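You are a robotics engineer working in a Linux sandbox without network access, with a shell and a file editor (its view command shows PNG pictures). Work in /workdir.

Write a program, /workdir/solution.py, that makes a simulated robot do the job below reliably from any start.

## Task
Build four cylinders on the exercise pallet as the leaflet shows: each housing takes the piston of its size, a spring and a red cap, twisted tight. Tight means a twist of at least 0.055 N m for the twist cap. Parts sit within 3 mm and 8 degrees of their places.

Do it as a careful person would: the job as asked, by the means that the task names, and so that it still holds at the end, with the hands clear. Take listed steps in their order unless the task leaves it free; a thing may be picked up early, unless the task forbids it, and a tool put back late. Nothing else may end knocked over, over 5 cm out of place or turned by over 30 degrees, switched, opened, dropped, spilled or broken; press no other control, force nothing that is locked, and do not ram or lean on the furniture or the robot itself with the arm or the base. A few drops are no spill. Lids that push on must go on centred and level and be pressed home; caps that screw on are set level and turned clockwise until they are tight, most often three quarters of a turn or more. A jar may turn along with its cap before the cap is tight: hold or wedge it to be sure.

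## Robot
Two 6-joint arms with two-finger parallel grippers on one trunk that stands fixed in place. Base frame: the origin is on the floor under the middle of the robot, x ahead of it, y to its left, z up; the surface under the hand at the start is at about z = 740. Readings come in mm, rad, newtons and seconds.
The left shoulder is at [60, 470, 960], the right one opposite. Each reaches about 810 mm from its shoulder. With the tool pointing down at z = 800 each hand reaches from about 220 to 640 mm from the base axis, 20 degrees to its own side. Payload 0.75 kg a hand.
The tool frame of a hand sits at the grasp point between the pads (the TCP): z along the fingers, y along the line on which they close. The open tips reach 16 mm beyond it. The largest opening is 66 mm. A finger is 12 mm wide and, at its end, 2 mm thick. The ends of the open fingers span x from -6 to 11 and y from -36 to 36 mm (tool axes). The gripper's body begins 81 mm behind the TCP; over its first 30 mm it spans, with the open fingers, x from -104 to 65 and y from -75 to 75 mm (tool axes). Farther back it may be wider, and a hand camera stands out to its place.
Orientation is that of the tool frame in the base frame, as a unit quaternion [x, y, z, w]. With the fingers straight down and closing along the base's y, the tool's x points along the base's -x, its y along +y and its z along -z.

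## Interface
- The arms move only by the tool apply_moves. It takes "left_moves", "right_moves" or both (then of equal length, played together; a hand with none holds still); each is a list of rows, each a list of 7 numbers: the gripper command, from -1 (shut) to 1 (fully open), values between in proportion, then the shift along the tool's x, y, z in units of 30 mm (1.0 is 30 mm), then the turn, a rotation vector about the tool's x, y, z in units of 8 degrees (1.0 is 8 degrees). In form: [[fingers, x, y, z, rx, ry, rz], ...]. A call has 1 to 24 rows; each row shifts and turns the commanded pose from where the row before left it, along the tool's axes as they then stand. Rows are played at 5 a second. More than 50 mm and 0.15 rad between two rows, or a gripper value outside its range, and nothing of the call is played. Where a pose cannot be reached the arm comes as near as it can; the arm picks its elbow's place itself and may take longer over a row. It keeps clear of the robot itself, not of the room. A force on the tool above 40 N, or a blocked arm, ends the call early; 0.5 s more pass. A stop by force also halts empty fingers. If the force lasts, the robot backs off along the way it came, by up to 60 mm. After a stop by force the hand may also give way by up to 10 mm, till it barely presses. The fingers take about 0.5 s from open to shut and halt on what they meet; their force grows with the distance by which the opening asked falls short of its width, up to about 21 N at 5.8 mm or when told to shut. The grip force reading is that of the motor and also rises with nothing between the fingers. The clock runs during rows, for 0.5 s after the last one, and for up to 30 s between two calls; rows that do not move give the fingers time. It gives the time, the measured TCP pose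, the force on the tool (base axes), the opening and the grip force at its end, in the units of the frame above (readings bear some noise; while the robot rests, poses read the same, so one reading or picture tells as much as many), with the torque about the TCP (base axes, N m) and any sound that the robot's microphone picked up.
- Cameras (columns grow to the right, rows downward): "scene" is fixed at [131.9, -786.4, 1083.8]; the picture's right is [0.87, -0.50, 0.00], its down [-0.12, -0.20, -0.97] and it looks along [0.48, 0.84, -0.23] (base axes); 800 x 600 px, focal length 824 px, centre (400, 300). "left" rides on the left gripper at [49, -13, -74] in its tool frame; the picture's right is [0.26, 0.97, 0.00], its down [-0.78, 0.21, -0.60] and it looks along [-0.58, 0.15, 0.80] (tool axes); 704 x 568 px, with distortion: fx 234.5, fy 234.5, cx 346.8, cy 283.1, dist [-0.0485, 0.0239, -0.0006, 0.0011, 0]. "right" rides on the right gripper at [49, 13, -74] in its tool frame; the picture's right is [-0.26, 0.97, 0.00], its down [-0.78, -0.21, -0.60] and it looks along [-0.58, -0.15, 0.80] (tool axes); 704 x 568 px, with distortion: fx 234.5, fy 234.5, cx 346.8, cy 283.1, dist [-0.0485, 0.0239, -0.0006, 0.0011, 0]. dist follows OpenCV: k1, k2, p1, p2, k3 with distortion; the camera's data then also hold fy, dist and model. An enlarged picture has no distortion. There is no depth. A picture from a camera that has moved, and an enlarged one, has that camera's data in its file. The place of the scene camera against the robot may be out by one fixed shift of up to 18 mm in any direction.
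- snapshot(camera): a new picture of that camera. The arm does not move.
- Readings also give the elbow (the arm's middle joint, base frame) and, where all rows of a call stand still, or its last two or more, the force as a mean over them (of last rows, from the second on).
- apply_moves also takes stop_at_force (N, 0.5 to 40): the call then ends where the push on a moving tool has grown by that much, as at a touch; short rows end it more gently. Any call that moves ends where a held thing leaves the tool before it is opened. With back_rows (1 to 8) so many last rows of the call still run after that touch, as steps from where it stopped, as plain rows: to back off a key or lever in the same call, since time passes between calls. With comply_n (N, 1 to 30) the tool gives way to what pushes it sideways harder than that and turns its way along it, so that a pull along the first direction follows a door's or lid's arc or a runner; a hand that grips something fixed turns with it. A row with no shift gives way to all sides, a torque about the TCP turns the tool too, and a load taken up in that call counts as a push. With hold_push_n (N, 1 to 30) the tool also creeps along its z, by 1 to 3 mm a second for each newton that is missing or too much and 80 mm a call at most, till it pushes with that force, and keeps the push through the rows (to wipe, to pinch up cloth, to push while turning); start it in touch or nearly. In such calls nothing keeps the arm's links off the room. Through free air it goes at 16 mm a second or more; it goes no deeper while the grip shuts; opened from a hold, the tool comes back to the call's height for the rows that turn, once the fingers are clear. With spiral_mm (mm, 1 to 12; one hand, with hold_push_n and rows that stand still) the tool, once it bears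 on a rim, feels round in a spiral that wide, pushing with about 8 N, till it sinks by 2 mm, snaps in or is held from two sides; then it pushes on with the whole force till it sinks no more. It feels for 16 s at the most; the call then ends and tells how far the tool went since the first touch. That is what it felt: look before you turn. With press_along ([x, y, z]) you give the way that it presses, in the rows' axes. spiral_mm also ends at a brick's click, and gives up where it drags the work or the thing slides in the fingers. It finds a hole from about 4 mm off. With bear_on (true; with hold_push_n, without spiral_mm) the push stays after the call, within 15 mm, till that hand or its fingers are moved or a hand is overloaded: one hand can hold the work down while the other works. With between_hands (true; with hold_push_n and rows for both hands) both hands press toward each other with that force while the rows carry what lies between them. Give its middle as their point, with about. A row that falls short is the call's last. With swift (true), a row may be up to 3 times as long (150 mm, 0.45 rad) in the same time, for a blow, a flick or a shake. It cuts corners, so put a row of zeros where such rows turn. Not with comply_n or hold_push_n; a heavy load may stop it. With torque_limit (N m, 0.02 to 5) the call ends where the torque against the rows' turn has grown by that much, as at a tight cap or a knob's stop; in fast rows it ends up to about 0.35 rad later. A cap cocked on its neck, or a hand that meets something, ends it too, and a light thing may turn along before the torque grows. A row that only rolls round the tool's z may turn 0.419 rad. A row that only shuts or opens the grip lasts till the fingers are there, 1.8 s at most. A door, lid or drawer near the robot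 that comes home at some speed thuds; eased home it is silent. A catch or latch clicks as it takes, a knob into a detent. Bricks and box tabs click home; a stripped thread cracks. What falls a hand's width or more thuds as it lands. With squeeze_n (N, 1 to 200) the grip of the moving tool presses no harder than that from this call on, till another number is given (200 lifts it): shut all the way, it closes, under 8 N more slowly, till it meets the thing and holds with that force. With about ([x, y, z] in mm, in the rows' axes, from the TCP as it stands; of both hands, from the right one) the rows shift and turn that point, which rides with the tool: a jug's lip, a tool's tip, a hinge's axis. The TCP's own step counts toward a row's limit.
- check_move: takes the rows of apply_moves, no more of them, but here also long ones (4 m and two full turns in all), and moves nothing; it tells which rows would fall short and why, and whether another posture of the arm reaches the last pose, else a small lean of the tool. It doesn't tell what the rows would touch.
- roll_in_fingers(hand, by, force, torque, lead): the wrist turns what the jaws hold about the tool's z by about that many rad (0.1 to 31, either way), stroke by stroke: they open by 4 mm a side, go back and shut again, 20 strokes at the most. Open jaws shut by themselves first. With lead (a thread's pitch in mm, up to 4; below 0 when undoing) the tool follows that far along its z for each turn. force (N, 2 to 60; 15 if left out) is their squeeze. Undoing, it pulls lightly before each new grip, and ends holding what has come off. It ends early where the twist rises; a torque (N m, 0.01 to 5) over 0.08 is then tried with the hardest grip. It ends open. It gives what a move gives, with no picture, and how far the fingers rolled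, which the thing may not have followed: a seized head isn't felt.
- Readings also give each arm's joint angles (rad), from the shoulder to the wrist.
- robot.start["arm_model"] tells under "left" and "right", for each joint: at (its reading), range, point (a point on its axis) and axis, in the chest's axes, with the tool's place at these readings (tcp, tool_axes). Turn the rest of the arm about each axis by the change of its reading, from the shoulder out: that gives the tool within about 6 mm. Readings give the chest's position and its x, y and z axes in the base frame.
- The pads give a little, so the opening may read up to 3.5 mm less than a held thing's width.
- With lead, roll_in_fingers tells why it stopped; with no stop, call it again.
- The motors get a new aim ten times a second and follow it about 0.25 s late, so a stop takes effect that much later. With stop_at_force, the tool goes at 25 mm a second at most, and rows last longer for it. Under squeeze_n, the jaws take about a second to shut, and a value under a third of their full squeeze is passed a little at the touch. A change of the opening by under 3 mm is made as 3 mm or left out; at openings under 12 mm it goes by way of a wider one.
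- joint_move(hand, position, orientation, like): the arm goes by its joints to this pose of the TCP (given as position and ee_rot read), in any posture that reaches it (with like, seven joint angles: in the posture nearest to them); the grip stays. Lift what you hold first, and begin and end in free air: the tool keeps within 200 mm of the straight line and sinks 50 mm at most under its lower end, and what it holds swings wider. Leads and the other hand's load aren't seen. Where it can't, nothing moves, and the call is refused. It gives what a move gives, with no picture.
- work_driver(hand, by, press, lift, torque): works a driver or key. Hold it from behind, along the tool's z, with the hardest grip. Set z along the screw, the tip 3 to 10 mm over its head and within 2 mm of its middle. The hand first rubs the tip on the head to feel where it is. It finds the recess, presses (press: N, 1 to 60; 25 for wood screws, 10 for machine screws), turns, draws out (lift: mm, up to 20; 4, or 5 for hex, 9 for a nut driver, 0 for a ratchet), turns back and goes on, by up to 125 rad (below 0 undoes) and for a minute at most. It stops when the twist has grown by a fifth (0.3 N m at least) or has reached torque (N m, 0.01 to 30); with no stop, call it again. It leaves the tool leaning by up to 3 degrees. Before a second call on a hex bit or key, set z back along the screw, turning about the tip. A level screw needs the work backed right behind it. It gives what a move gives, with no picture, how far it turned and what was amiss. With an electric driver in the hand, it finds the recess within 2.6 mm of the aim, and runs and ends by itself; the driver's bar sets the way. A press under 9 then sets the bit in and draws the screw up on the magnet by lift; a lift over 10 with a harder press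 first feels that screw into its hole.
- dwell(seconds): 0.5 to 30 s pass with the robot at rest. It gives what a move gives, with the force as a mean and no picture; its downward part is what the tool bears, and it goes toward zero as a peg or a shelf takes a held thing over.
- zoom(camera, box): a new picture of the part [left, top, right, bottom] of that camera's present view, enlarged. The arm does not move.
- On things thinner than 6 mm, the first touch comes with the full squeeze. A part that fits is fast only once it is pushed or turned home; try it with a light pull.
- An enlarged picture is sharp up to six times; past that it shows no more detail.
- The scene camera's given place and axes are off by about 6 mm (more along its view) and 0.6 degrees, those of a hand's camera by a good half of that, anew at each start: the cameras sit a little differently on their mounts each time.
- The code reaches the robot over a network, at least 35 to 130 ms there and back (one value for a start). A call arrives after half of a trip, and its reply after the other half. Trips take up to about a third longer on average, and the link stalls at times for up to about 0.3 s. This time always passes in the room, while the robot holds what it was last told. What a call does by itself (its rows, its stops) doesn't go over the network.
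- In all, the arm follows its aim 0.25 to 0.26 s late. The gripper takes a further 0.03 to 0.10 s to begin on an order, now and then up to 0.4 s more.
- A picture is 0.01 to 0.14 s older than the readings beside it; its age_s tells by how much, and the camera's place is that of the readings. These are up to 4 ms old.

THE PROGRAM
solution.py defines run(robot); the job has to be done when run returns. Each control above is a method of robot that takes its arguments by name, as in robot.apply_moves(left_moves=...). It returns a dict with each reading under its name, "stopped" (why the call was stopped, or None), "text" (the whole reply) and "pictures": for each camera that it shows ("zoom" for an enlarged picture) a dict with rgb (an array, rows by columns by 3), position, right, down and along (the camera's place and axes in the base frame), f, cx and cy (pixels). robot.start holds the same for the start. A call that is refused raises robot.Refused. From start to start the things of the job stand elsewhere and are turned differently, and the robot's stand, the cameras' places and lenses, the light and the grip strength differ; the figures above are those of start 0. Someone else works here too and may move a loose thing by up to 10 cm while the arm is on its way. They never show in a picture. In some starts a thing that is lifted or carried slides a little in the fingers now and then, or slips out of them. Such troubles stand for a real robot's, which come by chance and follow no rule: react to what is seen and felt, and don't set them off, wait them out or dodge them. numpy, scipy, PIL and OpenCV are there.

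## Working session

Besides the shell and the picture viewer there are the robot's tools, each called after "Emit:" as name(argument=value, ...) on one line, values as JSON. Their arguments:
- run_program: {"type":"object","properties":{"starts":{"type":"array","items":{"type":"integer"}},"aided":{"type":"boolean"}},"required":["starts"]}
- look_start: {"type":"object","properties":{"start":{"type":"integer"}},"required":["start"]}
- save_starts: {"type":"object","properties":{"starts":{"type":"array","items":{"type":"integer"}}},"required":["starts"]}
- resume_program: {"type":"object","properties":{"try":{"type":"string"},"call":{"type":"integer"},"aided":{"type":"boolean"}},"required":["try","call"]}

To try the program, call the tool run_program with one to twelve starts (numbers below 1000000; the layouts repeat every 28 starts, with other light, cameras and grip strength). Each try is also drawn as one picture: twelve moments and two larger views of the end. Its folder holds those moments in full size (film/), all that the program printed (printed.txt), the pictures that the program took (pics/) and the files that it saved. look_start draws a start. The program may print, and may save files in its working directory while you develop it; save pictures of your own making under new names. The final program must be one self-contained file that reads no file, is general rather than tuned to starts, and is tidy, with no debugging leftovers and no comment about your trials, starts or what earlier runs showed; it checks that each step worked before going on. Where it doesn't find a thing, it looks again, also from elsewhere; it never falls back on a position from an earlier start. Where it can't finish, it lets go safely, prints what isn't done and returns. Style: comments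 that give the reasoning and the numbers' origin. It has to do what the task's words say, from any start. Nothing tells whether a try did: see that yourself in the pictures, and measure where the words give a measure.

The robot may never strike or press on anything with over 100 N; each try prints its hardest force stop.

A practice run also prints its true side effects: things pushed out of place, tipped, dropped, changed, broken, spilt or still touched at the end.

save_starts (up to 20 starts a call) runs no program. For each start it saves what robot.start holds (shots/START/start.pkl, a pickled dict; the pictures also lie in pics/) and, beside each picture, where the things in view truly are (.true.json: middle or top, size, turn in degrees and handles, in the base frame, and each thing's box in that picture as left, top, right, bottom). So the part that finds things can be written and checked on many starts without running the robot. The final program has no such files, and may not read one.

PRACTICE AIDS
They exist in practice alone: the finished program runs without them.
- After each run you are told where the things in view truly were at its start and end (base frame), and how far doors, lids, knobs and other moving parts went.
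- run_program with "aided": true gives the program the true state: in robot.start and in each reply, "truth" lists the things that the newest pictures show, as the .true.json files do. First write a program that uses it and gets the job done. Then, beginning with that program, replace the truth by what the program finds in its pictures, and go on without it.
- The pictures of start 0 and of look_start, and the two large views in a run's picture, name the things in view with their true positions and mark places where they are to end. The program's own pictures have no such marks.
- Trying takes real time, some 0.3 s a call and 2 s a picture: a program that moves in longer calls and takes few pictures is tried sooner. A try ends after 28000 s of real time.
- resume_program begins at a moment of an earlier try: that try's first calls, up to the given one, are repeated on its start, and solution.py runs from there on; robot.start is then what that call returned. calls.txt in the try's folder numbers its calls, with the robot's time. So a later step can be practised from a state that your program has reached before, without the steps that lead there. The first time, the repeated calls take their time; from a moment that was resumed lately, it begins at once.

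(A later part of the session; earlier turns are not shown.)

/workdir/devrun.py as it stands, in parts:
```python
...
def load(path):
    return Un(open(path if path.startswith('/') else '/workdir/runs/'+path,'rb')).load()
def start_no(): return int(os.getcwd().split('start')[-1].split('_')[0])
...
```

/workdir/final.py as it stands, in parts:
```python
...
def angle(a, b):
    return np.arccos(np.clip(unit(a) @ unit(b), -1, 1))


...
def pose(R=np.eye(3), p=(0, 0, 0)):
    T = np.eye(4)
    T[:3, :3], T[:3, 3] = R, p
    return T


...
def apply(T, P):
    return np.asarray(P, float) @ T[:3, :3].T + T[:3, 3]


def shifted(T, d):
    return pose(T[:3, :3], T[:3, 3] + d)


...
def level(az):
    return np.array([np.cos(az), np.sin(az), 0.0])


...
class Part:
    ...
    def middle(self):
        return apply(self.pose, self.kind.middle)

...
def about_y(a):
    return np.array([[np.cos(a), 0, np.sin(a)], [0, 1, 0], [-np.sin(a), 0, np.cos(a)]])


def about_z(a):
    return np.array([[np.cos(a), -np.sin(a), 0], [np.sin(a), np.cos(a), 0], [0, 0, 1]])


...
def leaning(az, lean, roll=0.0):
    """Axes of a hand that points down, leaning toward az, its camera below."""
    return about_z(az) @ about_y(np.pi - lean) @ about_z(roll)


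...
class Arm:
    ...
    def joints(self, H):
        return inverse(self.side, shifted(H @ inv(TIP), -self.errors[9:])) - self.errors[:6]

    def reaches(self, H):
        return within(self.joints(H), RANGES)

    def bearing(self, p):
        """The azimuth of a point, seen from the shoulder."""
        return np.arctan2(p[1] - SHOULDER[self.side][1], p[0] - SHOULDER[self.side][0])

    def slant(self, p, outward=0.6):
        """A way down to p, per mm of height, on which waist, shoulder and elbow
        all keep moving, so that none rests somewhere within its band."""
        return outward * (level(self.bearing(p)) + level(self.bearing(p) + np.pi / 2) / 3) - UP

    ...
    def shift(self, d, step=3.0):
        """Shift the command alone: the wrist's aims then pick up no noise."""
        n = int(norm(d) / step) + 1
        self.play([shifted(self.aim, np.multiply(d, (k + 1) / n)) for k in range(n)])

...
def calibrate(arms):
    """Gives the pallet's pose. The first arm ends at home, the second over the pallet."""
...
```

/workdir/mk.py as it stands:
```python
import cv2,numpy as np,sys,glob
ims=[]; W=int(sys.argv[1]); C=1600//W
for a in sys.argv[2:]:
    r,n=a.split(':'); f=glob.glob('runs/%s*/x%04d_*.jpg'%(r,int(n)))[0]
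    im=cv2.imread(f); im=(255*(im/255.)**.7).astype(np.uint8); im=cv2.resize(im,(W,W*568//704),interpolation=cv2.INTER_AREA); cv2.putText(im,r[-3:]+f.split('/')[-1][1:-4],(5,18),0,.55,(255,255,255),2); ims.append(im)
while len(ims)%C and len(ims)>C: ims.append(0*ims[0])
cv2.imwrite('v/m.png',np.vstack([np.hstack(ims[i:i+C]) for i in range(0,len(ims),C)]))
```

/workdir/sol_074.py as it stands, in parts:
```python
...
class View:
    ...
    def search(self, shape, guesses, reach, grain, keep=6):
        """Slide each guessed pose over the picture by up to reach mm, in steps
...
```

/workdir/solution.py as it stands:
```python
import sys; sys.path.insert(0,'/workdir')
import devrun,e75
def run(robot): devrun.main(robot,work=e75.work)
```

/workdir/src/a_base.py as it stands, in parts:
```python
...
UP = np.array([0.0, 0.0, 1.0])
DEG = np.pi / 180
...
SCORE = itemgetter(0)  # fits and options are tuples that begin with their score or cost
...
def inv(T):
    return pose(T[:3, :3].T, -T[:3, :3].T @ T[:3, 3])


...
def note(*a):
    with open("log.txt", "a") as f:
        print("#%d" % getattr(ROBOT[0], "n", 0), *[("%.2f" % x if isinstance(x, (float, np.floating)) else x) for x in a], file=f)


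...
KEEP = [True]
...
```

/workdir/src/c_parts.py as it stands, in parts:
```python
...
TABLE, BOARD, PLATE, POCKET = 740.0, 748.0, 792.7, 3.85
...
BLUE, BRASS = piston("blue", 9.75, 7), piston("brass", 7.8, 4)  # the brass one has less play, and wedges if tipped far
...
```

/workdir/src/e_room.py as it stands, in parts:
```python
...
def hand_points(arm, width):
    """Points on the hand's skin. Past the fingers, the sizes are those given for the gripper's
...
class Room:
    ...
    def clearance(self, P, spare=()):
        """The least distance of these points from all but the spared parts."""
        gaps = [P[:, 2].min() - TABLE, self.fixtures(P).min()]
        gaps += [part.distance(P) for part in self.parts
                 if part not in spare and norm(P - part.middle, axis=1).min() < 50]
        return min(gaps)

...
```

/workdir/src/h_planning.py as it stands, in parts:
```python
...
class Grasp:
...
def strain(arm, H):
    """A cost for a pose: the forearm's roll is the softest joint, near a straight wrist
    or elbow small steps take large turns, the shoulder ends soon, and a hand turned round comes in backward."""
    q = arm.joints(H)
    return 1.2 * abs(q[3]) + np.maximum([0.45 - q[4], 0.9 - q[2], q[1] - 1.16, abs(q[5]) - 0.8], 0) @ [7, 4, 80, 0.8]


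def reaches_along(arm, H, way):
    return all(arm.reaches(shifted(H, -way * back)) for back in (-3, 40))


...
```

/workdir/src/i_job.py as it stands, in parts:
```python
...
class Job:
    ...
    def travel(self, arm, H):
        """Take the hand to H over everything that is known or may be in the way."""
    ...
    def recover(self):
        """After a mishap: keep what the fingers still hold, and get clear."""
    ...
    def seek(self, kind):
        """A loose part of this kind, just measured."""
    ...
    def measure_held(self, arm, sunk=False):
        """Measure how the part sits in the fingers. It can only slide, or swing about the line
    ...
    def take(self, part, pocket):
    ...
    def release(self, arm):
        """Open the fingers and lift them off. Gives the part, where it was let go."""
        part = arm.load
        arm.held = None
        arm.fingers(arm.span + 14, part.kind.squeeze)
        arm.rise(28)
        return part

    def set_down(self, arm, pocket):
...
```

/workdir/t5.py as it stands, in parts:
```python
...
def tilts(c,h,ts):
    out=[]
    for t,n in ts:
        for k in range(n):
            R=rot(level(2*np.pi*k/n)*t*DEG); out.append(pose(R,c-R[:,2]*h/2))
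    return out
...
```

Emit:
run_program(starts=[4,11,18,15,20,27,26,13,10,3])

```text
start 4: the program ran to its end; ended at 517 s after 296 calls; force stops 0; side effects: none; picture: runs/075_start4/film.png
truly, at the start (base frame, mm): narrow housing middle [455.0, 279.0, 758.0], turned 122.0 degrees; narrow piston middle [508.0, 368.0, 760.0], turned -172.0 degrees; piston spring middle [498.0, -116.0, 756.0], turned 151.0 degrees; wide housing middle [628.0, 250.0, 760.0], turned 34.0 degrees; wide piston middle [530.0, 221.0, 760.0], turned -94.0 degrees; piston spring middle [495.0, -155.0, 756.0], turned 178.0 degrees; wide housing middle [459.0, 399.0, 758.0], turned -102.0 degrees; piston spring middle [434.0, -257.0, 748.0], turned -125.0 degrees; wide housing middle [609.0, 361.0, 760.0], turned 136.0 degrees; wide piston middle [663.0, 329.0, 760.0], turned -113.0 degrees; piston spring middle [504.0, -228.0, 756.0], turned 165.0 degrees; twist cap middle [610.0, -126.0, 762.0], turned -90.0 degrees; twist cap middle [610.0, -195.0, 762.0], turned -65.0 degrees; twist cap middle [610.0, -265.0, 762.0], turned -40.0 degrees; twist cap middle [610.0, -334.0, 762.0], turned -15.0 degrees; exercise pallet middle [520.0, 35.0, 772.0], turned -90.0 degrees
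truly, at the end (base frame, mm): narrow housing middle [455.0, 279.0, 758.0], turned 122.0 degrees; narrow piston middle [508.0, 368.0, 760.0], turned -172.0 degrees; piston spring middle [498.0, -116.0, 756.0], turned 151.0 degrees; wide housing middle [628.0, 250.0, 760.0], turned 34.0 degrees; wide piston middle [352.0, 79.0, 752.0], turned 78.0 degrees; piston spring middle [495.0, -155.0, 756.0], turned 178.0 degrees; wide housing middle [459.0, 399.0, 758.0], turned -102.0 degrees; wide piston middle [571.0, 471.0, 747.0], turned -4.0 degrees; piston spring middle [434.0, -257.0, 748.0], turned -125.0 degrees; wide housing middle [609.0, 361.0, 760.0], turned 136.0 degrees; wide piston middle [663.0, 329.0, 760.0], turned -113.0 degrees; piston spring middle [504.0, -228.0, 756.0], turned 165.0 degrees; twist cap middle [610.0, -126.0, 762.0], turned -90.0 degrees; twist cap middle [610.0, -195.0, 762.0], turned -65.0 degrees; twist cap middle [610.0, -265.0, 762.0], turned -40.0 degrees; twist cap middle [610.0, -334.0, 762.0], turned -15.0 degrees
Not done: the far left cylinder lacks its silver housing, brass piston, black spring, red cap.
Not done: the far right cylinder lacks its yellow housing, blue piston, black spring, red cap.
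Not done: the near left cylinder lacks its green housing, blue piston, black spring, red cap.
Not done: the near right cylinder lacks its green housing, blue piston, black spring, red cap.
DONE
calls 296 real 589

start 11: the program ran to its end; ended at 494 s after 293 calls; force stops 0; side effects: none; picture: runs/075_start11/film.png
truly, at the start (base frame, mm): narrow housing middle [676.0, 430.0, 758.0], turned 180.0 degrees; narrow piston middle [438.0, 276.0, 746.0], turned 123.0 degrees; piston spring middle [540.0, -290.0, 756.0], turned 137.0 degrees; wide housing middle [460.0, 219.0, 759.0], turned 76.0 degrees; wide piston middle [627.0, 186.0, 760.0], turned 122.0 degrees; piston spring middle [535.0, -229.0, 756.0], turned 6.0 degrees; wide housing middle [634.0, 365.0, 760.0], turned 84.0 degrees; wide piston middle [524.0, 284.0, 760.0], turned 151.0 degrees; piston spring middle [416.0, -288.0, 748.0], turned -61.0 degrees; wide housing middle [623.0, 276.0, 760.0], turned -3.0 degrees; wide piston middle [524.0, 326.0, 760.0], turned 113.0 degrees; piston spring middle [478.0, -207.0, 756.0], turned 24.0 degrees; twist cap middle [610.0, -126.0, 762.0], turned -90.0 degrees; twist cap middle [610.0, -195.0, 762.0], turned -65.0 degrees; twist cap middle [610.0, -265.0, 762.0], turned -40.0 degrees; twist cap middle [610.0, -334.0, 762.0], turned -15.0 degrees
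truly, at the end (base frame, mm): narrow housing middle [676.0, 430.0, 758.0], turned 180.0 degrees; narrow piston middle [368.0, 49.0, 746.0], turned -140.0 degrees; piston spring middle [540.0, -290.0, 756.0], turned 137.0 degrees; wide housing middle [460.0, 219.0, 759.0], turned 76.0 degrees; wide piston middle [627.0, 186.0, 760.0], turned 122.0 degrees; piston spring middle [535.0, -229.0, 756.0], turned 6.0 degrees; wide housing middle [634.0, 365.0, 760.0], turned 84.0 degrees; wide piston middle [524.0, 284.0, 760.0], turned 151.0 degrees; piston spring middle [416.0, -288.0, 748.0], turned -61.0 degrees; wide housing middle [623.0, 276.0, 760.0], turned -3.0 degrees; wide piston middle [524.0, 326.0, 760.0], turned 113.0 degrees; piston spring middle [478.0, -207.0, 756.0], turned 24.0 degrees; twist cap middle [610.0, -126.0, 762.0], turned -90.0 degrees; twist cap middle [610.0, -195.0, 762.0], turned -65.0 degrees; twist cap middle [610.0, -265.0, 762.0], turned -40.0 degrees; twist cap middle [610.0, -334.0, 762.0], turned -15.0 degrees
Not done: the far left cylinder lacks its silver housing, brass piston, black spring, red cap.
Not done: the far right cylinder lacks its yellow housing, blue piston, black spring, red cap.
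Not done: the near left cylinder lacks its green housing, blue piston, black spring, red cap.
Not done: the near right cylinder lacks its green housing, blue piston, black spring, red cap.
DONE
calls 293 real 575

start 18: the program ran to its end; ended at 541 s after 321 calls; force stops 0; side effects: none; picture: runs/075_start18/film.png
truly, at the start (base frame, mm): narrow housing middle [502.0, 360.0, 760.0], turned -46.0 degrees; narrow piston middle [594.0, 382.0, 760.0], turned 28.0 degrees; piston spring middle [472.0, -170.0, 756.0], turned 125.0 degrees; wide housing middle [477.0, 448.0, 759.0], turned -90.0 degrees; wide piston middle [517.0, 229.0, 760.0], turned 136.0 degrees; piston spring middle [527.0, -140.0, 756.0], turned 163.0 degrees; wide housing middle [570.0, 445.0, 759.0], turned -40.0 degrees; wide piston middle [646.0, 233.0, 760.0], turned 85.0 degrees; piston spring middle [502.0, -296.0, 756.0], turned 71.0 degrees; wide housing middle [456.0, 274.0, 758.0], turned -93.0 degrees; wide piston middle [613.0, 163.0, 760.0], turned 82.0 degrees; piston spring middle [499.0, -259.0, 756.0], turned 171.0 degrees; twist cap middle [612.0, -133.0, 762.0], turned -93.0 degrees; twist cap middle [608.0, -203.0, 762.0], turned -68.0 degrees; twist cap middle [604.0, -272.0, 762.0], turned -43.0 degrees; twist cap middle [601.0, -342.0, 762.0], turned -18.0 degrees
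truly, at the end (base frame, mm): narrow housing middle [502.0, 360.0, 760.0], turned -46.0 degrees; narrow piston middle [594.0, 382.0, 760.0], turned 28.0 degrees; piston spring middle [472.0, -170.0, 756.0], turned 125.0 degrees; wide housing middle [477.0, 448.0, 759.0], turned -90.0 degrees; wide piston middle [352.0, 67.0, 747.0], turned -144.0 degrees; piston spring middle [527.0, -140.0, 756.0], turned 163.0 degrees; wide housing middle [570.0, 445.0, 759.0], turned -40.0 degrees; wide piston middle [646.0, 233.0, 760.0], turned 85.0 degrees; piston spring middle [502.0, -296.0, 756.0], turned 71.0 degrees; wide housing middle [456.0, 274.0, 758.0], turned -93.0 degrees; wide piston middle [613.0, 163.0, 760.0], turned 82.0 degrees; piston spring middle [499.0, -259.0, 756.0], turned 171.0 degrees; twist cap middle [612.0, -133.0, 762.0], turned -93.0 degrees; twist cap middle [608.0, -203.0, 762.0], turned -68.0 degrees; twist cap middle [604.0, -272.0, 762.0], turned -43.0 degrees; twist cap middle [601.0, -342.0, 762.0], turned -18.0 degrees
Not done: the far left cylinder lacks its silver housing, brass piston, black spring, red cap.
Not done: the far right cylinder lacks its yellow housing, blue piston, black spring, red cap.
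Not done: the near left cylinder lacks its green housing, blue piston, black spring, red cap.
Not done: the near right cylinder lacks its green housing, blue piston, black spring, red cap.
DONE
calls 321 real 585

start 15: the program ran to its end; ended at 532 s after 310 calls; force stops 0; side effects: none; picture: runs/075_start15/film.png
truly, at the start (base frame, mm): narrow housing middle [640.0, 268.0, 760.0], turned 87.0 degrees; narrow piston middle [553.0, 278.0, 760.0], turned -25.0 degrees; piston spring middle [463.0, -393.0, 747.0], turned 175.0 degrees; wide housing middle [460.0, 388.0, 759.0], turned 180.0 degrees; wide piston middle [434.0, 433.0, 747.0], turned 109.0 degrees; piston spring middle [552.0, -350.0, 756.0], turned 163.0 degrees; wide housing middle [608.0, 344.0, 760.0], turned 4.0 degrees; wide piston middle [551.0, 467.0, 747.0], turned 7.0 degrees; piston spring middle [466.0, -292.0, 756.0], turned -150.0 degrees; wide housing middle [533.0, 222.0, 760.0], turned 15.0 degrees; wide piston middle [482.0, 198.0, 760.0], turned 84.0 degrees; piston spring middle [519.0, -282.0, 756.0], turned -142.0 degrees; twist cap middle [604.0, -123.0, 762.0], turned -89.0 degrees; twist cap middle [605.0, -193.0, 762.0], turned -64.0 degrees; twist cap middle [607.0, -262.0, 762.0], turned -39.0 degrees; twist cap middle [608.0, -332.0, 762.0], turned -14.0 degrees
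truly, at the end (base frame, mm): narrow housing middle [640.0, 268.0, 760.0], turned 87.0 degrees; narrow piston middle [352.0, 68.0, 746.0], turned 76.0 degrees; wide housing middle [460.0, 388.0, 759.0], turned 180.0 degrees; wide piston middle [434.0, 433.0, 747.0], turned 109.0 degrees; piston spring middle [552.0, -350.0, 756.0], turned 163.0 degrees; wide housing middle [608.0, 344.0, 760.0], turned 4.0 degrees; wide piston middle [551.0, 467.0, 747.0], turned 7.0 degrees; piston spring middle [466.0, -292.0, 756.0], turned -150.0 degrees; wide housing middle [533.0, 222.0, 760.0], turned 15.0 degrees; wide piston middle [482.0, 198.0, 760.0], turned 84.0 degrees; piston spring middle [519.0, -282.0, 756.0], turned -142.0 degrees; twist cap middle [604.0, -123.0, 762.0], turned -89.0 degrees; twist cap middle [605.0, -193.0, 762.0], turned -64.0 degrees; twist cap middle [607.0, -262.0, 762.0], turned -39.0 degrees; twist cap middle [608.0, -332.0, 762.0], turned -14.0 degrees; hose plug middle [498.0, -458.0, 746.0], turned 90.0 degrees
Not done: the far left cylinder lacks its silver housing, brass piston, black spring, red cap.
Not done: the far right cylinder lacks its yellow housing, blue piston, black spring, red cap.
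Not done: the near left cylinder lacks its green housing, blue piston, black spring, red cap.
Not done: the near right cylinder lacks its green housing, blue piston, black spring, red cap.
DONE
calls 310 real 572

start 20: the program ran to its end; ended at 462 s after 281 calls; force stops 0; side effects: none; picture: runs/075_start20/film.png
truly, at the start (base frame, mm): narrow housing middle [476.0, 233.0, 760.0], turned -29.0 degrees; narrow piston middle [538.0, 219.0, 760.0], turned -113.0 degrees; piston spring middle [493.0, -356.0, 756.0], turned 85.0 degrees; wide housing middle [629.0, 331.0, 760.0], turned -106.0 degrees; wide piston middle [602.0, 205.0, 760.0], turned 97.0 degrees; piston spring middle [559.0, -238.0, 756.0], turned 76.0 degrees; wide housing middle [519.0, 300.0, 760.0], turned 64.0 degrees; wide piston middle [509.0, 352.0, 760.0], turned 26.0 degrees; piston spring middle [518.0, -238.0, 756.0], turned 115.0 degrees; wide housing middle [601.0, 401.0, 760.0], turned -36.0 degrees; wide piston middle [475.0, 473.0, 747.0], turned 169.0 degrees; piston spring middle [409.0, -239.0, 748.0], turned -122.0 degrees; twist cap middle [623.0, -131.0, 762.0], turned -94.0 degrees; twist cap middle [618.0, -200.0, 762.0], turned -69.0 degrees; twist cap middle [614.0, -270.0, 762.0], turned -44.0 degrees; twist cap middle [609.0, -339.0, 762.0], turned -19.0 degrees
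truly, at the end (base frame, mm): narrow housing middle [476.0, 233.0, 760.0], turned -29.0 degrees; narrow piston middle [538.0, 219.0, 760.0], turned -113.0 degrees; piston spring middle [493.0, -356.0, 756.0], turned 85.0 degrees; wide housing middle [629.0, 331.0, 760.0], turned -106.0 degrees; wide piston middle [602.0, 205.0, 760.0], turned 97.0 degrees; piston spring middle [559.0, -238.0, 756.0], turned 76.0 degrees; wide housing middle [519.0, 300.0, 760.0], turned 64.0 degrees; wide piston middle [350.0, 76.0, 752.0], turned 99.0 degrees; piston spring middle [518.0, -238.0, 756.0], turned 115.0 degrees; wide housing middle [601.0, 401.0, 760.0], turned -36.0 degrees; piston spring middle [409.0, -239.0, 748.0], turned -122.0 degrees; twist cap middle [623.0, -131.0, 762.0], turned -94.0 degrees; twist cap middle [618.0, -200.0, 762.0], turned -69.0 degrees; twist cap middle [614.0, -270.0, 762.0], turned -44.0 degrees; twist cap middle [609.0, -339.0, 762.0], turned -19.0 degrees; hose plug middle [498.0, -422.0, 746.0], turned -90.0 degrees
Not done: the far left cylinder lacks its silver housing, brass piston, black spring, red cap.
Not done: the far right cylinder lacks its yellow housing, blue piston, black spring, red cap.
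Not done: the near left cylinder lacks its green housing, blue piston, black spring, red cap.
Not done: the near right cylinder lacks its green housing, blue piston, black spring, red cap.
DONE
calls 281 real 597

start 27: the program ran to its end; ended at 497 s after 293 calls; force stops 0; side effects: none; picture: runs/075_start27/film.png
truly, at the start (base frame, mm): narrow housing middle [455.0, 193.0, 758.0], turned 67.0 degrees; narrow piston middle [596.0, 406.0, 760.0], turned -110.0 degrees; piston spring middle [464.0, -390.0, 747.0], turned 167.0 degrees; wide housing middle [610.0, 195.0, 760.0], turned -50.0 degrees; wide piston middle [496.0, 396.0, 760.0], turned 24.0 degrees; piston spring middle [554.0, -228.0, 756.0], turned -144.0 degrees; wide housing middle [461.0, 308.0, 760.0], turned -131.0 degrees; wide piston middle [559.0, 380.0, 760.0], turned -71.0 degrees; piston spring middle [481.0, -265.0, 756.0], turned 4.0 degrees; wide housing middle [540.0, 254.0, 760.0], turned -109.0 degrees; wide piston middle [453.0, 418.0, 755.0], turned 95.0 degrees; piston spring middle [397.0, -304.0, 748.0], turned -169.0 degrees; twist cap middle [626.0, -138.0, 762.0], turned -94.0 degrees; twist cap middle [622.0, -208.0, 762.0], turned -69.0 degrees; twist cap middle [617.0, -277.0, 762.0], turned -44.0 degrees; twist cap middle [613.0, -347.0, 762.0], turned -19.0 degrees
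truly, at the end (base frame, mm): narrow housing middle [455.0, 193.0, 758.0], turned 67.0 degrees; narrow piston middle [348.0, 69.0, 746.0], turned 32.0 degrees; piston spring middle [464.0, -390.0, 747.0], turned 167.0 degrees; wide housing middle [610.0, 195.0, 760.0], turned -50.0 degrees; wide piston middle [496.0, 396.0, 760.0], turned 24.0 degrees; piston spring middle [554.0, -228.0, 756.0], turned -144.0 degrees; wide housing middle [461.0, 308.0, 760.0], turned -131.0 degrees; wide piston middle [559.0, 380.0, 760.0], turned -71.0 degrees; piston spring middle [481.0, -265.0, 756.0], turned 4.0 degrees; wide housing middle [540.0, 254.0, 760.0], turned -109.0 degrees; wide piston middle [453.0, 418.0, 755.0], turned 95.0 degrees; piston spring middle [397.0, -304.0, 748.0], turned -169.0 degrees; twist cap middle [626.0, -138.0, 762.0], turned -94.0 degrees; twist cap middle [622.0, -208.0, 762.0], turned -69.0 degrees; twist cap middle [617.0, -277.0, 762.0], turned -44.0 degrees; twist cap middle [613.0, -347.0, 762.0], turned -19.0 degrees
Not done: the far left cylinder lacks its silver housing, brass piston, black spring, red cap.
Not done: the far right cylinder lacks its yellow housing, blue piston, black spring, red cap.
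Not done: the near left cylinder lacks its green housing, blue piston, black spring, red cap.
Not done: the near right cylinder lacks its green housing, blue piston, black spring, red cap.
DONE
calls 293 real 588

start 26: the program ran to its end; ended at 467 s after 280 calls; force stops 0; side effects: none; picture: runs/075_start26/film.png
truly, at the start (base frame, mm): narrow housing middle [600.0, 300.0, 760.0], turned -179.0 degrees; narrow piston middle [486.0, 313.0, 760.0], turned 21.0 degrees; piston spring middle [540.0, -155.0, 756.0], turned 30.0 degrees; wide housing middle [600.0, 168.0, 760.0], turned 167.0 degrees; wide piston middle [478.0, 186.0, 760.0], turned -10.0 degrees; piston spring middle [560.0, -365.0, 756.0], turned 165.0 degrees; wide housing middle [631.0, 399.0, 760.0], turned 124.0 degrees; wide piston middle [472.0, 395.0, 760.0], turned -10.0 degrees; piston spring middle [489.0, -248.0, 756.0], turned -163.0 degrees; wide housing middle [459.0, 251.0, 759.0], turned 5.0 degrees; wide piston middle [551.0, 247.0, 760.0], turned 45.0 degrees; piston spring middle [420.0, -209.0, 748.0], turned 55.0 degrees; twist cap middle [610.0, -126.0, 762.0], turned -90.0 degrees; twist cap middle [610.0, -195.0, 762.0], turned -65.0 degrees; twist cap middle [610.0, -265.0, 762.0], turned -40.0 degrees; twist cap middle [610.0, -334.0, 762.0], turned -15.0 degrees
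truly, at the end (base frame, mm): narrow housing middle [600.0, 300.0, 760.0], turned -179.0 degrees; narrow piston middle [486.0, 313.0, 760.0], turned 21.0 degrees; piston spring middle [540.0, -155.0, 756.0], turned 30.0 degrees; wide housing middle [600.0, 168.0, 760.0], turned 167.0 degrees; wide piston middle [354.0, 68.0, 747.0], turned -13.0 degrees; piston spring middle [560.0, -365.0, 756.0], turned 165.0 degrees; wide housing middle [631.0, 399.0, 760.0], turned 124.0 degrees; wide piston middle [472.0, 395.0, 760.0], turned -10.0 degrees; piston spring middle [489.0, -248.0, 756.0], turned -163.0 degrees; wide housing middle [459.0, 251.0, 759.0], turned 5.0 degrees; wide piston middle [551.0, 247.0, 760.0], turned 45.0 degrees; piston spring middle [420.0, -209.0, 748.0], turned 55.0 degrees; twist cap middle [610.0, -126.0, 762.0], turned -90.0 degrees; twist cap middle [610.0, -195.0, 762.0], turned -65.0 degrees; twist cap middle [610.0, -265.0, 762.0], turned -40.0 degrees; twist cap middle [610.0, -334.0, 762.0], turned -15.0 degrees
Not done: the far left cylinder lacks its silver housing, brass piston, black spring, red cap.
Not done: the far right cylinder lacks its yellow housing, blue piston, black spring, red cap.
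Not done: the near left cylinder lacks its green housing, blue piston, black spring, red cap.
Not done: the near right cylinder lacks its green housing, blue piston, black spring, red cap.
DONE
calls 280 real 592

start 13: the program ran to its end; ended at 458 s after 257 calls; force stops 0; side effects: none; picture: runs/075_start13/film.png
truly, at the start (base frame, mm): narrow housing middle [459.0, 401.0, 759.0], turned 164.0 degrees; narrow piston middle [548.0, 295.0, 760.0], turned 121.0 degrees; piston spring middle [544.0, -328.0, 756.0], turned -101.0 degrees; wide housing middle [470.0, 289.0, 760.0], turned 165.0 degrees; wide piston middle [522.0, 370.0, 760.0], turned -130.0 degrees; piston spring middle [663.0, -152.0, 756.0], turned -155.0 degrees; wide housing middle [617.0, 433.0, 760.0], turned 94.0 degrees; wide piston middle [511.0, 234.0, 760.0], turned -169.0 degrees; piston spring middle [470.0, -308.0, 756.0], turned -164.0 degrees; wide housing middle [593.0, 204.0, 760.0], turned 173.0 degrees; wide piston middle [434.0, 238.0, 747.0], turned 96.0 degrees; piston spring middle [470.0, -244.0, 756.0], turned 142.0 degrees; twist cap middle [610.0, -131.0, 762.0], turned -89.0 degrees; twist cap middle [611.0, -200.0, 762.0], turned -64.0 degrees; twist cap middle [612.0, -270.0, 762.0], turned -39.0 degrees; twist cap middle [612.0, -340.0, 762.0], turned -14.0 degrees
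truly, at the end (base frame, mm): narrow housing middle [459.0, 401.0, 759.0], turned 164.0 degrees; narrow piston middle [361.0, 61.0, 746.0], turned -135.0 degrees; piston spring middle [544.0, -328.0, 756.0], turned -101.0 degrees; wide housing middle [470.0, 289.0, 760.0], turned 165.0 degrees; wide piston middle [522.0, 370.0, 760.0], turned -130.0 degrees; piston spring middle [663.0, -152.0, 756.0], turned -155.0 degrees; wide housing middle [617.0, 433.0, 760.0], turned 94.0 degrees; wide piston middle [511.0, 234.0, 760.0], turned -169.0 degrees; piston spring middle [470.0, -308.0, 756.0], turned -164.0 degrees; wide housing middle [593.0, 204.0, 760.0], turned 173.0 degrees; wide piston middle [434.0, 238.0, 747.0], turned 96.0 degrees; piston spring middle [470.0, -244.0, 756.0], turned 142.0 degrees; twist cap middle [610.0, -131.0, 762.0], turned -89.0 degrees; twist cap middle [611.0, -200.0, 762.0], turned -64.0 degrees; twist cap middle [612.0, -270.0, 762.0], turned -39.0 degrees; twist cap middle [612.0, -340.0, 762.0], turned -14.0 degrees
Not done: the far left cylinder lacks its silver housing, brass piston, black spring, red cap.
Not done: the far right cylinder lacks its yellow housing, blue piston, black spring, red cap.
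Not done: the near left cylinder lacks its green housing, blue piston, black spring, red cap.
Not done: the near right cylinder lacks its green housing, blue piston, black spring, red cap.
DONE
calls 257 real 566

start 10: the program ran to its end; ended at 558 s after 323 calls; force stops 0; side effects: none; picture: runs/075_start10/film.png
truly, at the start (base frame, mm): narrow housing middle [665.0, 344.0, 758.0], turned -164.0 degrees; narrow piston middle [465.0, 447.0, 752.0], turned 110.0 degrees; piston spring middle [486.0, -193.0, 756.0], turned 89.0 degrees; wide housing middle [460.0, 190.0, 760.0], turned -4.0 degrees; wide piston middle [502.0, 430.0, 760.0], turned -147.0 degrees; piston spring middle [662.0, -102.0, 756.0], turned 60.0 degrees; wide housing middle [567.0, 420.0, 760.0], turned 88.0 degrees; wide piston middle [471.0, 324.0, 760.0], turned -98.0 degrees; piston spring middle [427.0, -337.0, 748.0], turned -57.0 degrees; wide housing middle [596.0, 217.0, 760.0], turned 26.0 degrees; wide piston middle [531.0, 224.0, 760.0], turned 98.0 degrees; piston spring middle [439.0, -257.0, 748.0], turned -12.0 degrees; twist cap middle [612.0, -135.0, 762.0], turned -90.0 degrees; twist cap middle [613.0, -204.0, 762.0], turned -65.0 degrees; twist cap middle [613.0, -274.0, 762.0], turned -40.0 degrees; twist cap middle [613.0, -343.0, 762.0], turned -15.0 degrees
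truly, at the end (base frame, mm): narrow housing middle [665.0, 344.0, 758.0], turned -164.0 degrees; narrow piston middle [465.0, 447.0, 752.0], turned 110.0 degrees; piston spring middle [486.0, -193.0, 756.0], turned 89.0 degrees; wide housing middle [460.0, 190.0, 760.0], turned -4.0 degrees; wide piston middle [502.0, 430.0, 760.0], turned -147.0 degrees; piston spring middle [662.0, -102.0, 756.0], turned 60.0 degrees; wide housing middle [567.0, 420.0, 760.0], turned 88.0 degrees; wide piston middle [471.0, 324.0, 760.0], turned -98.0 degrees; piston spring middle [427.0, -337.0, 748.0], turned -57.0 degrees; wide housing middle [596.0, 217.0, 760.0], turned 26.0 degrees; wide piston middle [349.0, 66.0, 747.0], turned -149.0 degrees; piston spring middle [439.0, -257.0, 748.0], turned -12.0 degrees; twist cap middle [612.0, -135.0, 762.0], turned -90.0 degrees; twist cap middle [613.0, -204.0, 762.0], turned -65.0 degrees; twist cap middle [613.0, -274.0, 762.0], turned -40.0 degrees; twist cap middle [613.0, -343.0, 762.0], turned -15.0 degrees
Not done: the far left cylinder lacks its silver housing, brass piston, black spring, red cap.
Not done: the far right cylinder lacks its yellow housing, blue piston, black spring, red cap.
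Not done: the near left cylinder lacks its green housing, blue piston, black spring, red cap.
Not done: the near right cylinder lacks its green housing, blue piston, black spring, red cap.
DONE
calls 323 real 587

start 3: the program ran to its end; ended at 454 s after 268 calls; force stops 0; side effects: none; picture: runs/075_start3/film.png
truly, at the start (base frame, mm): narrow housing middle [456.0, 254.0, 758.0], turned 127.0 degrees; narrow piston middle [639.0, 257.0, 760.0], turned -17.0 degrees; piston spring middle [673.0, -90.0, 748.0], turned 0.0 degrees; wide housing middle [601.0, 170.0, 760.0], turned -77.0 degrees; wide piston middle [438.0, 315.0, 747.0], turned 39.0 degrees; piston spring middle [558.0, -171.0, 756.0], turned -122.0 degrees; wide housing middle [483.0, 424.0, 760.0], turned -31.0 degrees; wide piston middle [587.0, 469.0, 748.0], turned -35.0 degrees; piston spring middle [427.0, -280.0, 748.0], turned -157.0 degrees; wide housing middle [604.0, 324.0, 760.0], turned 118.0 degrees; wide piston middle [566.0, 253.0, 760.0], turned -173.0 degrees; piston spring middle [472.0, -233.0, 756.0], turned -53.0 degrees; twist cap middle [610.0, -126.0, 762.0], turned -90.0 degrees; twist cap middle [610.0, -195.0, 762.0], turned -65.0 degrees; twist cap middle [610.0, -265.0, 762.0], turned -40.0 degrees; twist cap middle [610.0, -335.0, 762.0], turned -15.0 degrees
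truly, at the end (base frame, mm): narrow housing middle [456.0, 254.0, 758.0], turned 127.0 degrees; narrow piston middle [354.0, 66.0, 746.0], turned 39.0 degrees; piston spring middle [673.0, -90.0, 748.0], turned 0.0 degrees; wide housing middle [601.0, 170.0, 760.0], turned -77.0 degrees; wide piston middle [438.0, 315.0, 747.0], turned 39.0 degrees; piston spring middle [558.0, -171.0, 756.0], turned -122.0 degrees; wide housing middle [483.0, 424.0, 760.0], turned -31.0 degrees; wide piston middle [587.0, 469.0, 748.0], turned -35.0 degrees; piston spring middle [427.0, -280.0, 748.0], turned -157.0 degrees; wide housing middle [604.0, 324.0, 760.0], turned 118.0 degrees; wide piston middle [566.0, 253.0, 760.0], turned -173.0 degrees; piston spring middle [472.0, -233.0, 756.0], turned -53.0 degrees; twist cap middle [610.0, -126.0, 762.0], turned -90.0 degrees; twist cap middle [610.0, -195.0, 762.0], turned -65.0 degrees; twist cap middle [610.0, -265.0, 762.0], turned -40.0 degrees; twist cap middle [610.0, -335.0, 762.0], turned -15.0 degrees
Not done: the far left cylinder lacks its silver housing, brass piston, black spring, red cap.
Not done: the far right cylinder lacks its yellow housing, blue piston, black spring, red cap.
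Not done: the near left cylinder lacks its green housing, blue piston, black spring, red cap.
Not done: the near right cylinder lacks its green housing, blue piston, black spring, red cap.
DONE
calls 268 real 581
```

```bash
cd /workdir; cp sol_074.py solution.py; cat > t108.py <<'E'
import glob,json,re,sys,collections
R=[]
for f in glob.glob('runs/%s_*/log.txt'%sys.argv[1]):
    for l in open(f):
        if 'TRIAL' in l:
            m=re.search(r'TRIAL (\w+) (\{.*\}) (-?\d) (\S+) (.*)',l); d=json.loads(m[2]); d.update(kind=m[1],ok=int(m[3]),w=float(m[4]),rest=m[5],id=f.split('/')[1]+':'+l.split()[0][1:]); R.append(d)
print(len(R),'arrive fail',sum(r['ok']<0 for r in R)); R=[r for r in R if r['ok']>=0]
keys=[k for k in R[0] if k not in('ok','w','rest','id')]
for k in keys:
    print(k,{v:'%d/%d'%(sum(r['ok'] for r in R if r[k]==v),sum(r[k]==v for r in R)) for v in sorted({r[k] for r in R})})
for r in sorted(R,key=lambda r:[r[k] for k in keys]):
    if not r['ok'] or len(sys.argv)>2: print(*[r[k] for k in keys],r['ok'],r['w'],r['rest'],r['id'])
E
python3 t108.py 075 all; grep -h MISHAP runs/075_*/log.txt | cut -d' ' -f2- | sort | uniq -c
```

```text
4 arrive fail 1
askew {22: '0/1', 38: '1/2'}
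sq {6: '0/1', 200: '1/2'}
off {0: '1/3'}
out {0.0: '0/2', 2.5: '1/1'}
lean {40: '1/3'}
kind {'blue': '1/1', 'brass': '0/2'}
22 6 0 0.0 40 brass 0 0.0 the fingers did not close on t 075_start27:81
38 200 0 0.0 40 brass 0 0.0 the fingers did not close on t 075_start3:75
38 200 0 2.5 40 blue 1 16.8 turn 1 075_start18:253
      1 MISHAP stopped in row 10 (right hand): the held thing left the tool; the commanded pose is now the measured one
      1 MISHAP stopped in row 3 (right hand): the held thing left the tool; the commanded pose is now the measured one
      3 MISHAP the blue piston is not where it was
      2 MISHAP the fingers did not close on the brass piston
```

```bash
cd /workdir; cat > e75.py <<'E'
from devrun import *
import i_job, h_planning
realplan=i_job.plan
def lay(job,rng):
    arm=job.arm; kind=arm.held.kind; X=arm.held.pose; room=job.room
    stage=apply(room.pallet,[-185,20,TABLE-PLATE]); b=job.arms[0].bearing(stage); opts=[]
    for tilt in (kind.tilts[-1][0],90,80,70):
        for spin in range(-180,180,9):
            for dh in (0,-30,30,90,-90,180):
                R=about_z(b+dh*DEG)@about_y(tilt*DEG)@about_z(spin*DEG); p=Part(kind,pose(R,stage)); T=shifted(p.pose,UP*(TABLE-p.lowest)); H=T@inv(X)
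                if H[2,2]<-0.62 and abs(H[2,1])<0.4 and reaches_along(arm,H,-UP): opts.append((abs(dh)/10+abs(tilt-kind.tilts[-1][0])/10+strain(arm,H)+5*abs(H[2,1]),H))
    for c,H in sorted(opts,key=SCORE):
        if room.clearance(apply(H,hand_points(arm,arm.span+14)))>1: break
    else: return job.set_down(arm,'near left')
    job.travel(arm,shifted(H,7*UP)); lag=arm.lag
    for _ in range(2):
        if arm.load.lowest>TABLE+1: arm.shift(-UP*(arm.load.lowest-TABLE))
    room.loose.append(job.release(arm))
def work(job):
    room=job.room; room.pallet=calibrate(job.arms[::-1]); LIMIT[0]=10**6; a_base.KEEP[0]=False
    s=start_no(); rng=np.random.default_rng(s+SEED); kind=(BLUE,BRASS)[s%2]; t0=time.time(); part=None
    while time.time()-t0<SECS:
        try:
            room.tried=[]; par=None; i_job.plan=realplan; kind.squeeze=200
            if part is None: part=job.seek(kind)
            if part.lies and part.middle[0]<430 and abs(part.middle[1])<200:
                par=params(rng); best=None; heading=np.arctan2(part.pose[1,2],part.pose[0,2]); lean=par['lean']*DEG
                def grasp_for(part,arm,sg):
                    heading=np.arctan2(part.pose[1,2],part.pose[0,2]); az=heading+sg*par['askew']*DEG
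                    p=apply(part.pose,UP*2.2)+(4*np.sin(lean)+par['out'])*level(az)-sg*par['off']*level(heading+np.pi/2)
                    p[2]=max(part.lowest+2.2+5.05*np.sin(lean),p[2]-3); H=pose(leaning(az,lean),p); span=2*kind.hull[0][0]
                    if reaches_along(arm,H,arm.slant(p)) and room.clearance(apply(H,hand_points(arm,40)),[part])>1:
                        return Grasp(strain(arm,H),arm,H,arm.slant(p),span,span+16+2*abs(par['off']))
                G=[(g.cost,g,sg) for sg in (1,-1) for g in [grasp_for(part,job.arms[0],sg)] if g and g.cost<3]
                if G:
                    _,best,sg=min(G,key=SCORE); kind.squeeze=par['sq']; i_job.plan=lambda room,arms,part,pocket:grasp_for(part,job.arms[0],sg)
                else:
                    par=None; arm=job.arms[0]; p=apply(part.pose,UP*15); p[2]=TABLE+2.5
                    H=min((pose(leaning(heading+k*np.pi,0),p) for k in (0,1)),key=lambda H:abs(arm.joints(H)[5]))
                    if arm.reaches(H): i_job.plan=lambda *a:Grasp(0,arm,H,arm.slant(p),8.5,30)
            try:
                job.take(part,'near left')
            except Mishap as m:
                if par: note('TRIAL',kind.name.split()[0],json.dumps(par),0 if 'did not close' in str(m) else -1,'%.1f'%job.arm.width,str(m)[:30])
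                raise
            if par:
                w=job.arm.width; X=job.arm.held.pose; job.measure_held(job.arm)
                note('TRIAL',kind.name.split()[0],json.dumps(par),1 if w>12 else 0,'%.1f'%w,'turn %.0f'%(angle(X[:3,2],job.arm.held.pose[:3,2])/DEG))
            i_job.plan=realplan; lay(job,rng); part=room.loose[-1] if par else None
        except (Mishap,job.arm.robot.Refused) as m:
            note('MISHAP',m); job.recover(); part=None; i_job.plan=realplan
            if job.arm.held: lay(job,rng)
SECS=600; SEED=0
def params(rng):
    return dict(askew=int(rng.choice([22,32])),sq=int(rng.choice([200,6])),off=int(rng.choice([0,6])),out=float(rng.choice([0,2.5])),lean=40)
E
printf "import sys; sys.path.insert(0,'/workdir')\nimport devrun,e75\ndef run(robot): devrun.main(robot,work=e75.work)\n" > solution.py; python3 -c "import e75"; python3 mk.py 400 075_start27:80 075_start3:74 075_start18:250
```

```text
(no output)
```

Emit:
run_program(starts=[11,20,27,26], aided=true)

```text
start 11: the program ran to its end; ended at 564 s after 315 calls; force stops 0; side effects: none; picture: runs/076_start11/film.png
truly, at the start (base frame, mm): narrow housing middle [676.0, 430.0, 758.0], turned 180.0 degrees; narrow piston middle [438.0, 276.0, 746.0], turned 123.0 degrees; piston spring middle [540.0, -290.0, 756.0], turned 137.0 degrees; wide housing middle [460.0, 219.0, 759.0], turned 76.0 degrees; wide piston middle [627.0, 186.0, 760.0], turned 122.0 degrees; piston spring middle [535.0, -229.0, 756.0], turned 6.0 degrees; wide housing middle [634.0, 365.0, 760.0], turned 84.0 degrees; wide piston middle [524.0, 284.0, 760.0], turned 151.0 degrees; piston spring middle [416.0, -288.0, 748.0], turned -61.0 degrees; wide housing middle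 [623.0, 276.0, 760.0], turned -3.0 degrees; wide piston middle [524.0, 326.0, 760.0], turned 113.0 degrees; piston spring middle [478.0, -207.0, 756.0], turned 24.0 degrees; twist cap middle [610.0, -126.0, 762.0], turned -90.0 degrees; twist cap middle [610.0, -195.0, 762.0], turned -65.0 degrees; twist cap middle [610.0, -265.0, 762.0], turned -40.0 degrees; twist cap middle [610.0, -334.0, 762.0], turned -15.0 degrees
truly, at the end (base frame, mm): narrow housing middle [676.0, 430.0, 758.0], turned 180.0 degrees; narrow piston middle [360.0, 39.0, 746.0], turned -38.0 degrees; piston spring middle [540.0, -290.0, 756.0], turned 137.0 degrees; wide housing middle [460.0, 219.0, 759.0], turned 76.0 degrees; wide piston middle [627.0, 186.0, 760.0], turned 122.0 degrees; piston spring middle [535.0, -229.0, 756.0], turned 6.0 degrees; wide housing middle [634.0, 365.0, 760.0], turned 84.0 degrees; wide piston middle [524.0, 284.0, 760.0], turned 151.0 degrees; piston spring middle [416.0, -288.0, 748.0], turned -61.0 degrees; wide housing middle [623.0, 276.0, 760.0], turned -3.0 degrees; wide piston middle [524.0, 326.0, 760.0], turned 113.0 degrees; twist cap middle [610.0, -126.0, 762.0], turned -90.0 degrees; twist cap middle [610.0, -195.0, 762.0], turned -65.0 degrees; twist cap middle [610.0, -265.0, 762.0], turned -40.0 degrees; twist cap middle [610.0, -334.0, 762.0], turned -15.0 degrees; hose plug middle [498.0, -422.0, 746.0], turned -90.0 degrees
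Not done: the far left cylinder lacks its silver housing, brass piston, black spring, red cap.
Not done: the far right cylinder lacks its yellow housing, blue piston, black spring, red cap.
Not done: the near left cylinder lacks its green housing, blue piston, black spring, red cap.
Not done: the near right cylinder lacks its green housing, blue piston, black spring, red cap.
DONE
calls 315 real 712

start 20: the program ran to its end; ended at 525 s after 340 calls; force stops 0; side effects: none; picture: runs/076_start20/film.png
truly, at the start (base frame, mm): narrow housing middle [476.0, 233.0, 760.0], turned -29.0 degrees; narrow piston middle [538.0, 219.0, 760.0], turned -113.0 degrees; piston spring middle [493.0, -356.0, 756.0], turned 85.0 degrees; wide housing middle [629.0, 331.0, 760.0], turned -106.0 degrees; wide piston middle [602.0, 205.0, 760.0], turned 97.0 degrees; piston spring middle [559.0, -238.0, 756.0], turned 76.0 degrees; wide housing middle [519.0, 300.0, 760.0], turned 64.0 degrees; wide piston middle [509.0, 352.0, 760.0], turned 26.0 degrees; piston spring middle [518.0, -238.0, 756.0], turned 115.0 degrees; wide housing middle [601.0, 401.0, 760.0], turned -36.0 degrees; wide piston middle [475.0, 473.0, 747.0], turned 169.0 degrees; piston spring middle [409.0, -239.0, 748.0], turned -122.0 degrees; twist cap middle [623.0, -131.0, 762.0], turned -94.0 degrees; twist cap middle [618.0, -200.0, 762.0], turned -69.0 degrees; twist cap middle [614.0, -270.0, 762.0], turned -44.0 degrees; twist cap middle [609.0, -339.0, 762.0], turned -19.0 degrees
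truly, at the end (base frame, mm): narrow housing middle [476.0, 233.0, 760.0], turned -30.0 degrees; narrow piston middle [538.0, 219.0, 760.0], turned -113.0 degrees; piston spring middle [493.0, -356.0, 756.0], turned 85.0 degrees; wide housing middle [629.0, 331.0, 760.0], turned -106.0 degrees; wide piston middle [602.0, 205.0, 760.0], turned 97.0 degrees; piston spring middle [559.0, -238.0, 756.0], turned 76.0 degrees; wide housing middle [519.0, 300.0, 760.0], turned 64.0 degrees; wide piston middle [342.0, 38.0, 752.0], turned -25.0 degrees; piston spring middle [518.0, -238.0, 756.0], turned 115.0 degrees; wide housing middle [601.0, 401.0, 760.0], turned -37.0 degrees; piston spring middle [409.0, -239.0, 748.0], turned -122.0 degrees; twist cap middle [623.0, -131.0, 762.0], turned -94.0 degrees; twist cap middle [618.0, -200.0, 762.0], turned -69.0 degrees; twist cap middle [614.0, -270.0, 762.0], turned -44.0 degrees; twist cap middle [609.0, -339.0, 762.0], turned -19.0 degrees; hose plug middle [498.0, -422.0, 746.0], turned -90.0 degrees
Not done: the far left cylinder lacks its silver housing, brass piston, black spring, red cap.
Not done: the far right cylinder lacks its yellow housing, blue piston, black spring, red cap.
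Not done: the near left cylinder lacks its green housing, blue piston, black spring, red cap.
Not done: the near right cylinder lacks its green housing, blue piston, black spring, red cap.
DONE
calls 340 real 683

start 27: the program ran to its end; ended at 553 s after 313 calls; force stops 0; side effects: none; picture: runs/076_start27/film.png
truly, at the start (base frame, mm): narrow housing middle [455.0, 193.0, 758.0], turned 67.0 degrees; narrow piston middle [596.0, 406.0, 760.0], turned -110.0 degrees; piston spring middle [464.0, -390.0, 747.0], turned 167.0 degrees; wide housing middle [610.0, 195.0, 760.0], turned -50.0 degrees; wide piston middle [496.0, 396.0, 760.0], turned 24.0 degrees; piston spring middle [554.0, -228.0, 756.0], turned -144.0 degrees; wide housing middle [461.0, 308.0, 760.0], turned -131.0 degrees; wide piston middle [559.0, 380.0, 760.0], turned -71.0 degrees; piston spring middle [481.0, -265.0, 756.0], turned 4.0 degrees; wide housing middle [540.0, 254.0, 760.0], turned -109.0 degrees; wide piston middle [453.0, 418.0, 755.0], turned 95.0 degrees; piston spring middle [397.0, -304.0, 748.0], turned -169.0 degrees; twist cap middle [626.0, -138.0, 762.0], turned -94.0 degrees; twist cap middle [622.0, -208.0, 762.0], turned -69.0 degrees; twist cap middle [617.0, -277.0, 762.0], turned -44.0 degrees; twist cap middle [613.0, -347.0, 762.0], turned -19.0 degrees
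truly, at the end (base frame, mm): narrow housing middle [455.0, 193.0, 758.0], turned 67.0 degrees; narrow piston middle [346.0, -31.0, 752.0], turned -132.0 degrees; piston spring middle [464.0, -390.0, 747.0], turned 167.0 degrees; wide housing middle [610.0, 195.0, 760.0], turned -50.0 degrees; wide piston middle [496.0, 396.0, 760.0], turned 24.0 degrees; piston spring middle [554.0, -228.0, 756.0], turned -144.0 degrees; wide housing middle [461.0, 308.0, 760.0], turned -131.0 degrees; wide piston middle [559.0, 380.0, 760.0], turned -71.0 degrees; piston spring middle [481.0, -265.0, 756.0], turned 4.0 degrees; wide housing middle [540.0, 254.0, 760.0], turned -109.0 degrees; wide piston middle [453.0, 418.0, 755.0], turned 95.0 degrees; piston spring middle [397.0, -304.0, 748.0], turned -169.0 degrees; twist cap middle [626.0, -138.0, 762.0], turned -94.0 degrees; twist cap middle [622.0, -208.0, 762.0], turned -69.0 degrees; twist cap middle [617.0, -277.0, 762.0], turned -44.0 degrees; twist cap middle [613.0, -347.0, 762.0], turned -19.0 degrees
Not done: the far left cylinder lacks its silver housing, brass piston, black spring, red cap.
Not done: the far right cylinder lacks its yellow housing, blue piston, black spring, red cap.
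Not done: the near left cylinder lacks its green housing, blue piston, black spring, red cap.
Not done: the near right cylinder lacks its green housing, blue piston, black spring, red cap.
DONE
calls 313 real 684

start 26: the program ran to its end; ended at 535 s after 347 calls; force stops 0; side effects: none; picture: runs/076_start26/film.png
truly, at the start (base frame, mm): narrow housing middle [600.0, 300.0, 760.0], turned -179.0 degrees; narrow piston middle [486.0, 313.0, 760.0], turned 21.0 degrees; piston spring middle [540.0, -155.0, 756.0], turned 30.0 degrees; wide housing middle [600.0, 168.0, 760.0], turned 167.0 degrees; wide piston middle [478.0, 186.0, 760.0], turned -10.0 degrees; piston spring middle [560.0, -365.0, 756.0], turned 165.0 degrees; wide housing middle [631.0, 399.0, 760.0], turned 124.0 degrees; wide piston middle [472.0, 395.0, 760.0], turned -10.0 degrees; piston spring middle [489.0, -248.0, 756.0], turned -163.0 degrees; wide housing middle [459.0, 251.0, 759.0], turned 5.0 degrees; wide piston middle [551.0, 247.0, 760.0], turned 45.0 degrees; piston spring middle [420.0, -209.0, 748.0], turned 55.0 degrees; twist cap middle [610.0, -126.0, 762.0], turned -90.0 degrees; twist cap middle [610.0, -195.0, 762.0], turned -65.0 degrees; twist cap middle [610.0, -265.0, 762.0], turned -40.0 degrees; twist cap middle [610.0, -334.0, 762.0], turned -15.0 degrees
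truly, at the end (base frame, mm): narrow housing middle [600.0, 300.0, 760.0], turned -179.0 degrees; narrow piston middle [486.0, 313.0, 760.0], turned 21.0 degrees; piston spring middle [540.0, -155.0, 756.0], turned 30.0 degrees; wide housing middle [600.0, 168.0, 760.0], turned 167.0 degrees; wide piston middle [339.0, 37.0, 752.0], turned -25.0 degrees; piston spring middle [560.0, -365.0, 756.0], turned 165.0 degrees; wide housing middle [631.0, 399.0, 760.0], turned 124.0 degrees; wide piston middle [472.0, 395.0, 760.0], turned -10.0 degrees; piston spring middle [489.0, -248.0, 756.0], turned -163.0 degrees; wide housing middle [459.0, 251.0, 759.0], turned 5.0 degrees; wide piston middle [551.0, 247.0, 760.0], turned 45.0 degrees; piston spring middle [420.0, -209.0, 748.0], turned 55.0 degrees; twist cap middle [610.0, -126.0, 762.0], turned -90.0 degrees; twist cap middle [610.0, -195.0, 762.0], turned -65.0 degrees; twist cap middle [610.0, -265.0, 762.0], turned -40.0 degrees; twist cap middle [610.0, -334.0, 762.0], turned -15.0 degrees
Not done: the far left cylinder lacks its silver housing, brass piston, black spring, red cap.
Not done: the far right cylinder lacks its yellow housing, blue piston, black spring, red cap.
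Not done: the near left cylinder lacks its green housing, blue piston, black spring, red cap.
Not done: the near right cylinder lacks its green housing, blue piston, black spring, red cap.
DONE
calls 347 real 692
```

```bash
cd /workdir; cp sol_074.py solution.py; python3 t108.py 076 all; grep -h MISHAP runs/076_*/log.txt | cut -d' ' -f2- | sort | uniq -c
```

```text
6 arrive fail 2
askew {32: '4/4'}
sq {6: '3/3', 200: '1/1'}
off {0: '1/1', 6: '3/3'}
out {0.0: '1/1', 2.5: '3/3'}
lean {40: '4/4'}
kind {'brass': '4/4'}
32 6 6 0.0 40 brass 1 14.8 turn 6 076_start11:163
32 6 6 2.5 40 brass 1 14.9 turn 7 076_start11:222
32 6 6 2.5 40 brass 1 15.5 turn 7 076_start11:305
32 200 0 2.5 40 brass 1 14.6 turn 4 076_start11:271
      1 MISHAP stopped in row 8 (left hand): the held thing left the tool; the commanded pose is now the measured one
      1 MISHAP the brass piston is not where it was
      1 MISHAP the hand did not get to the brass piston
```

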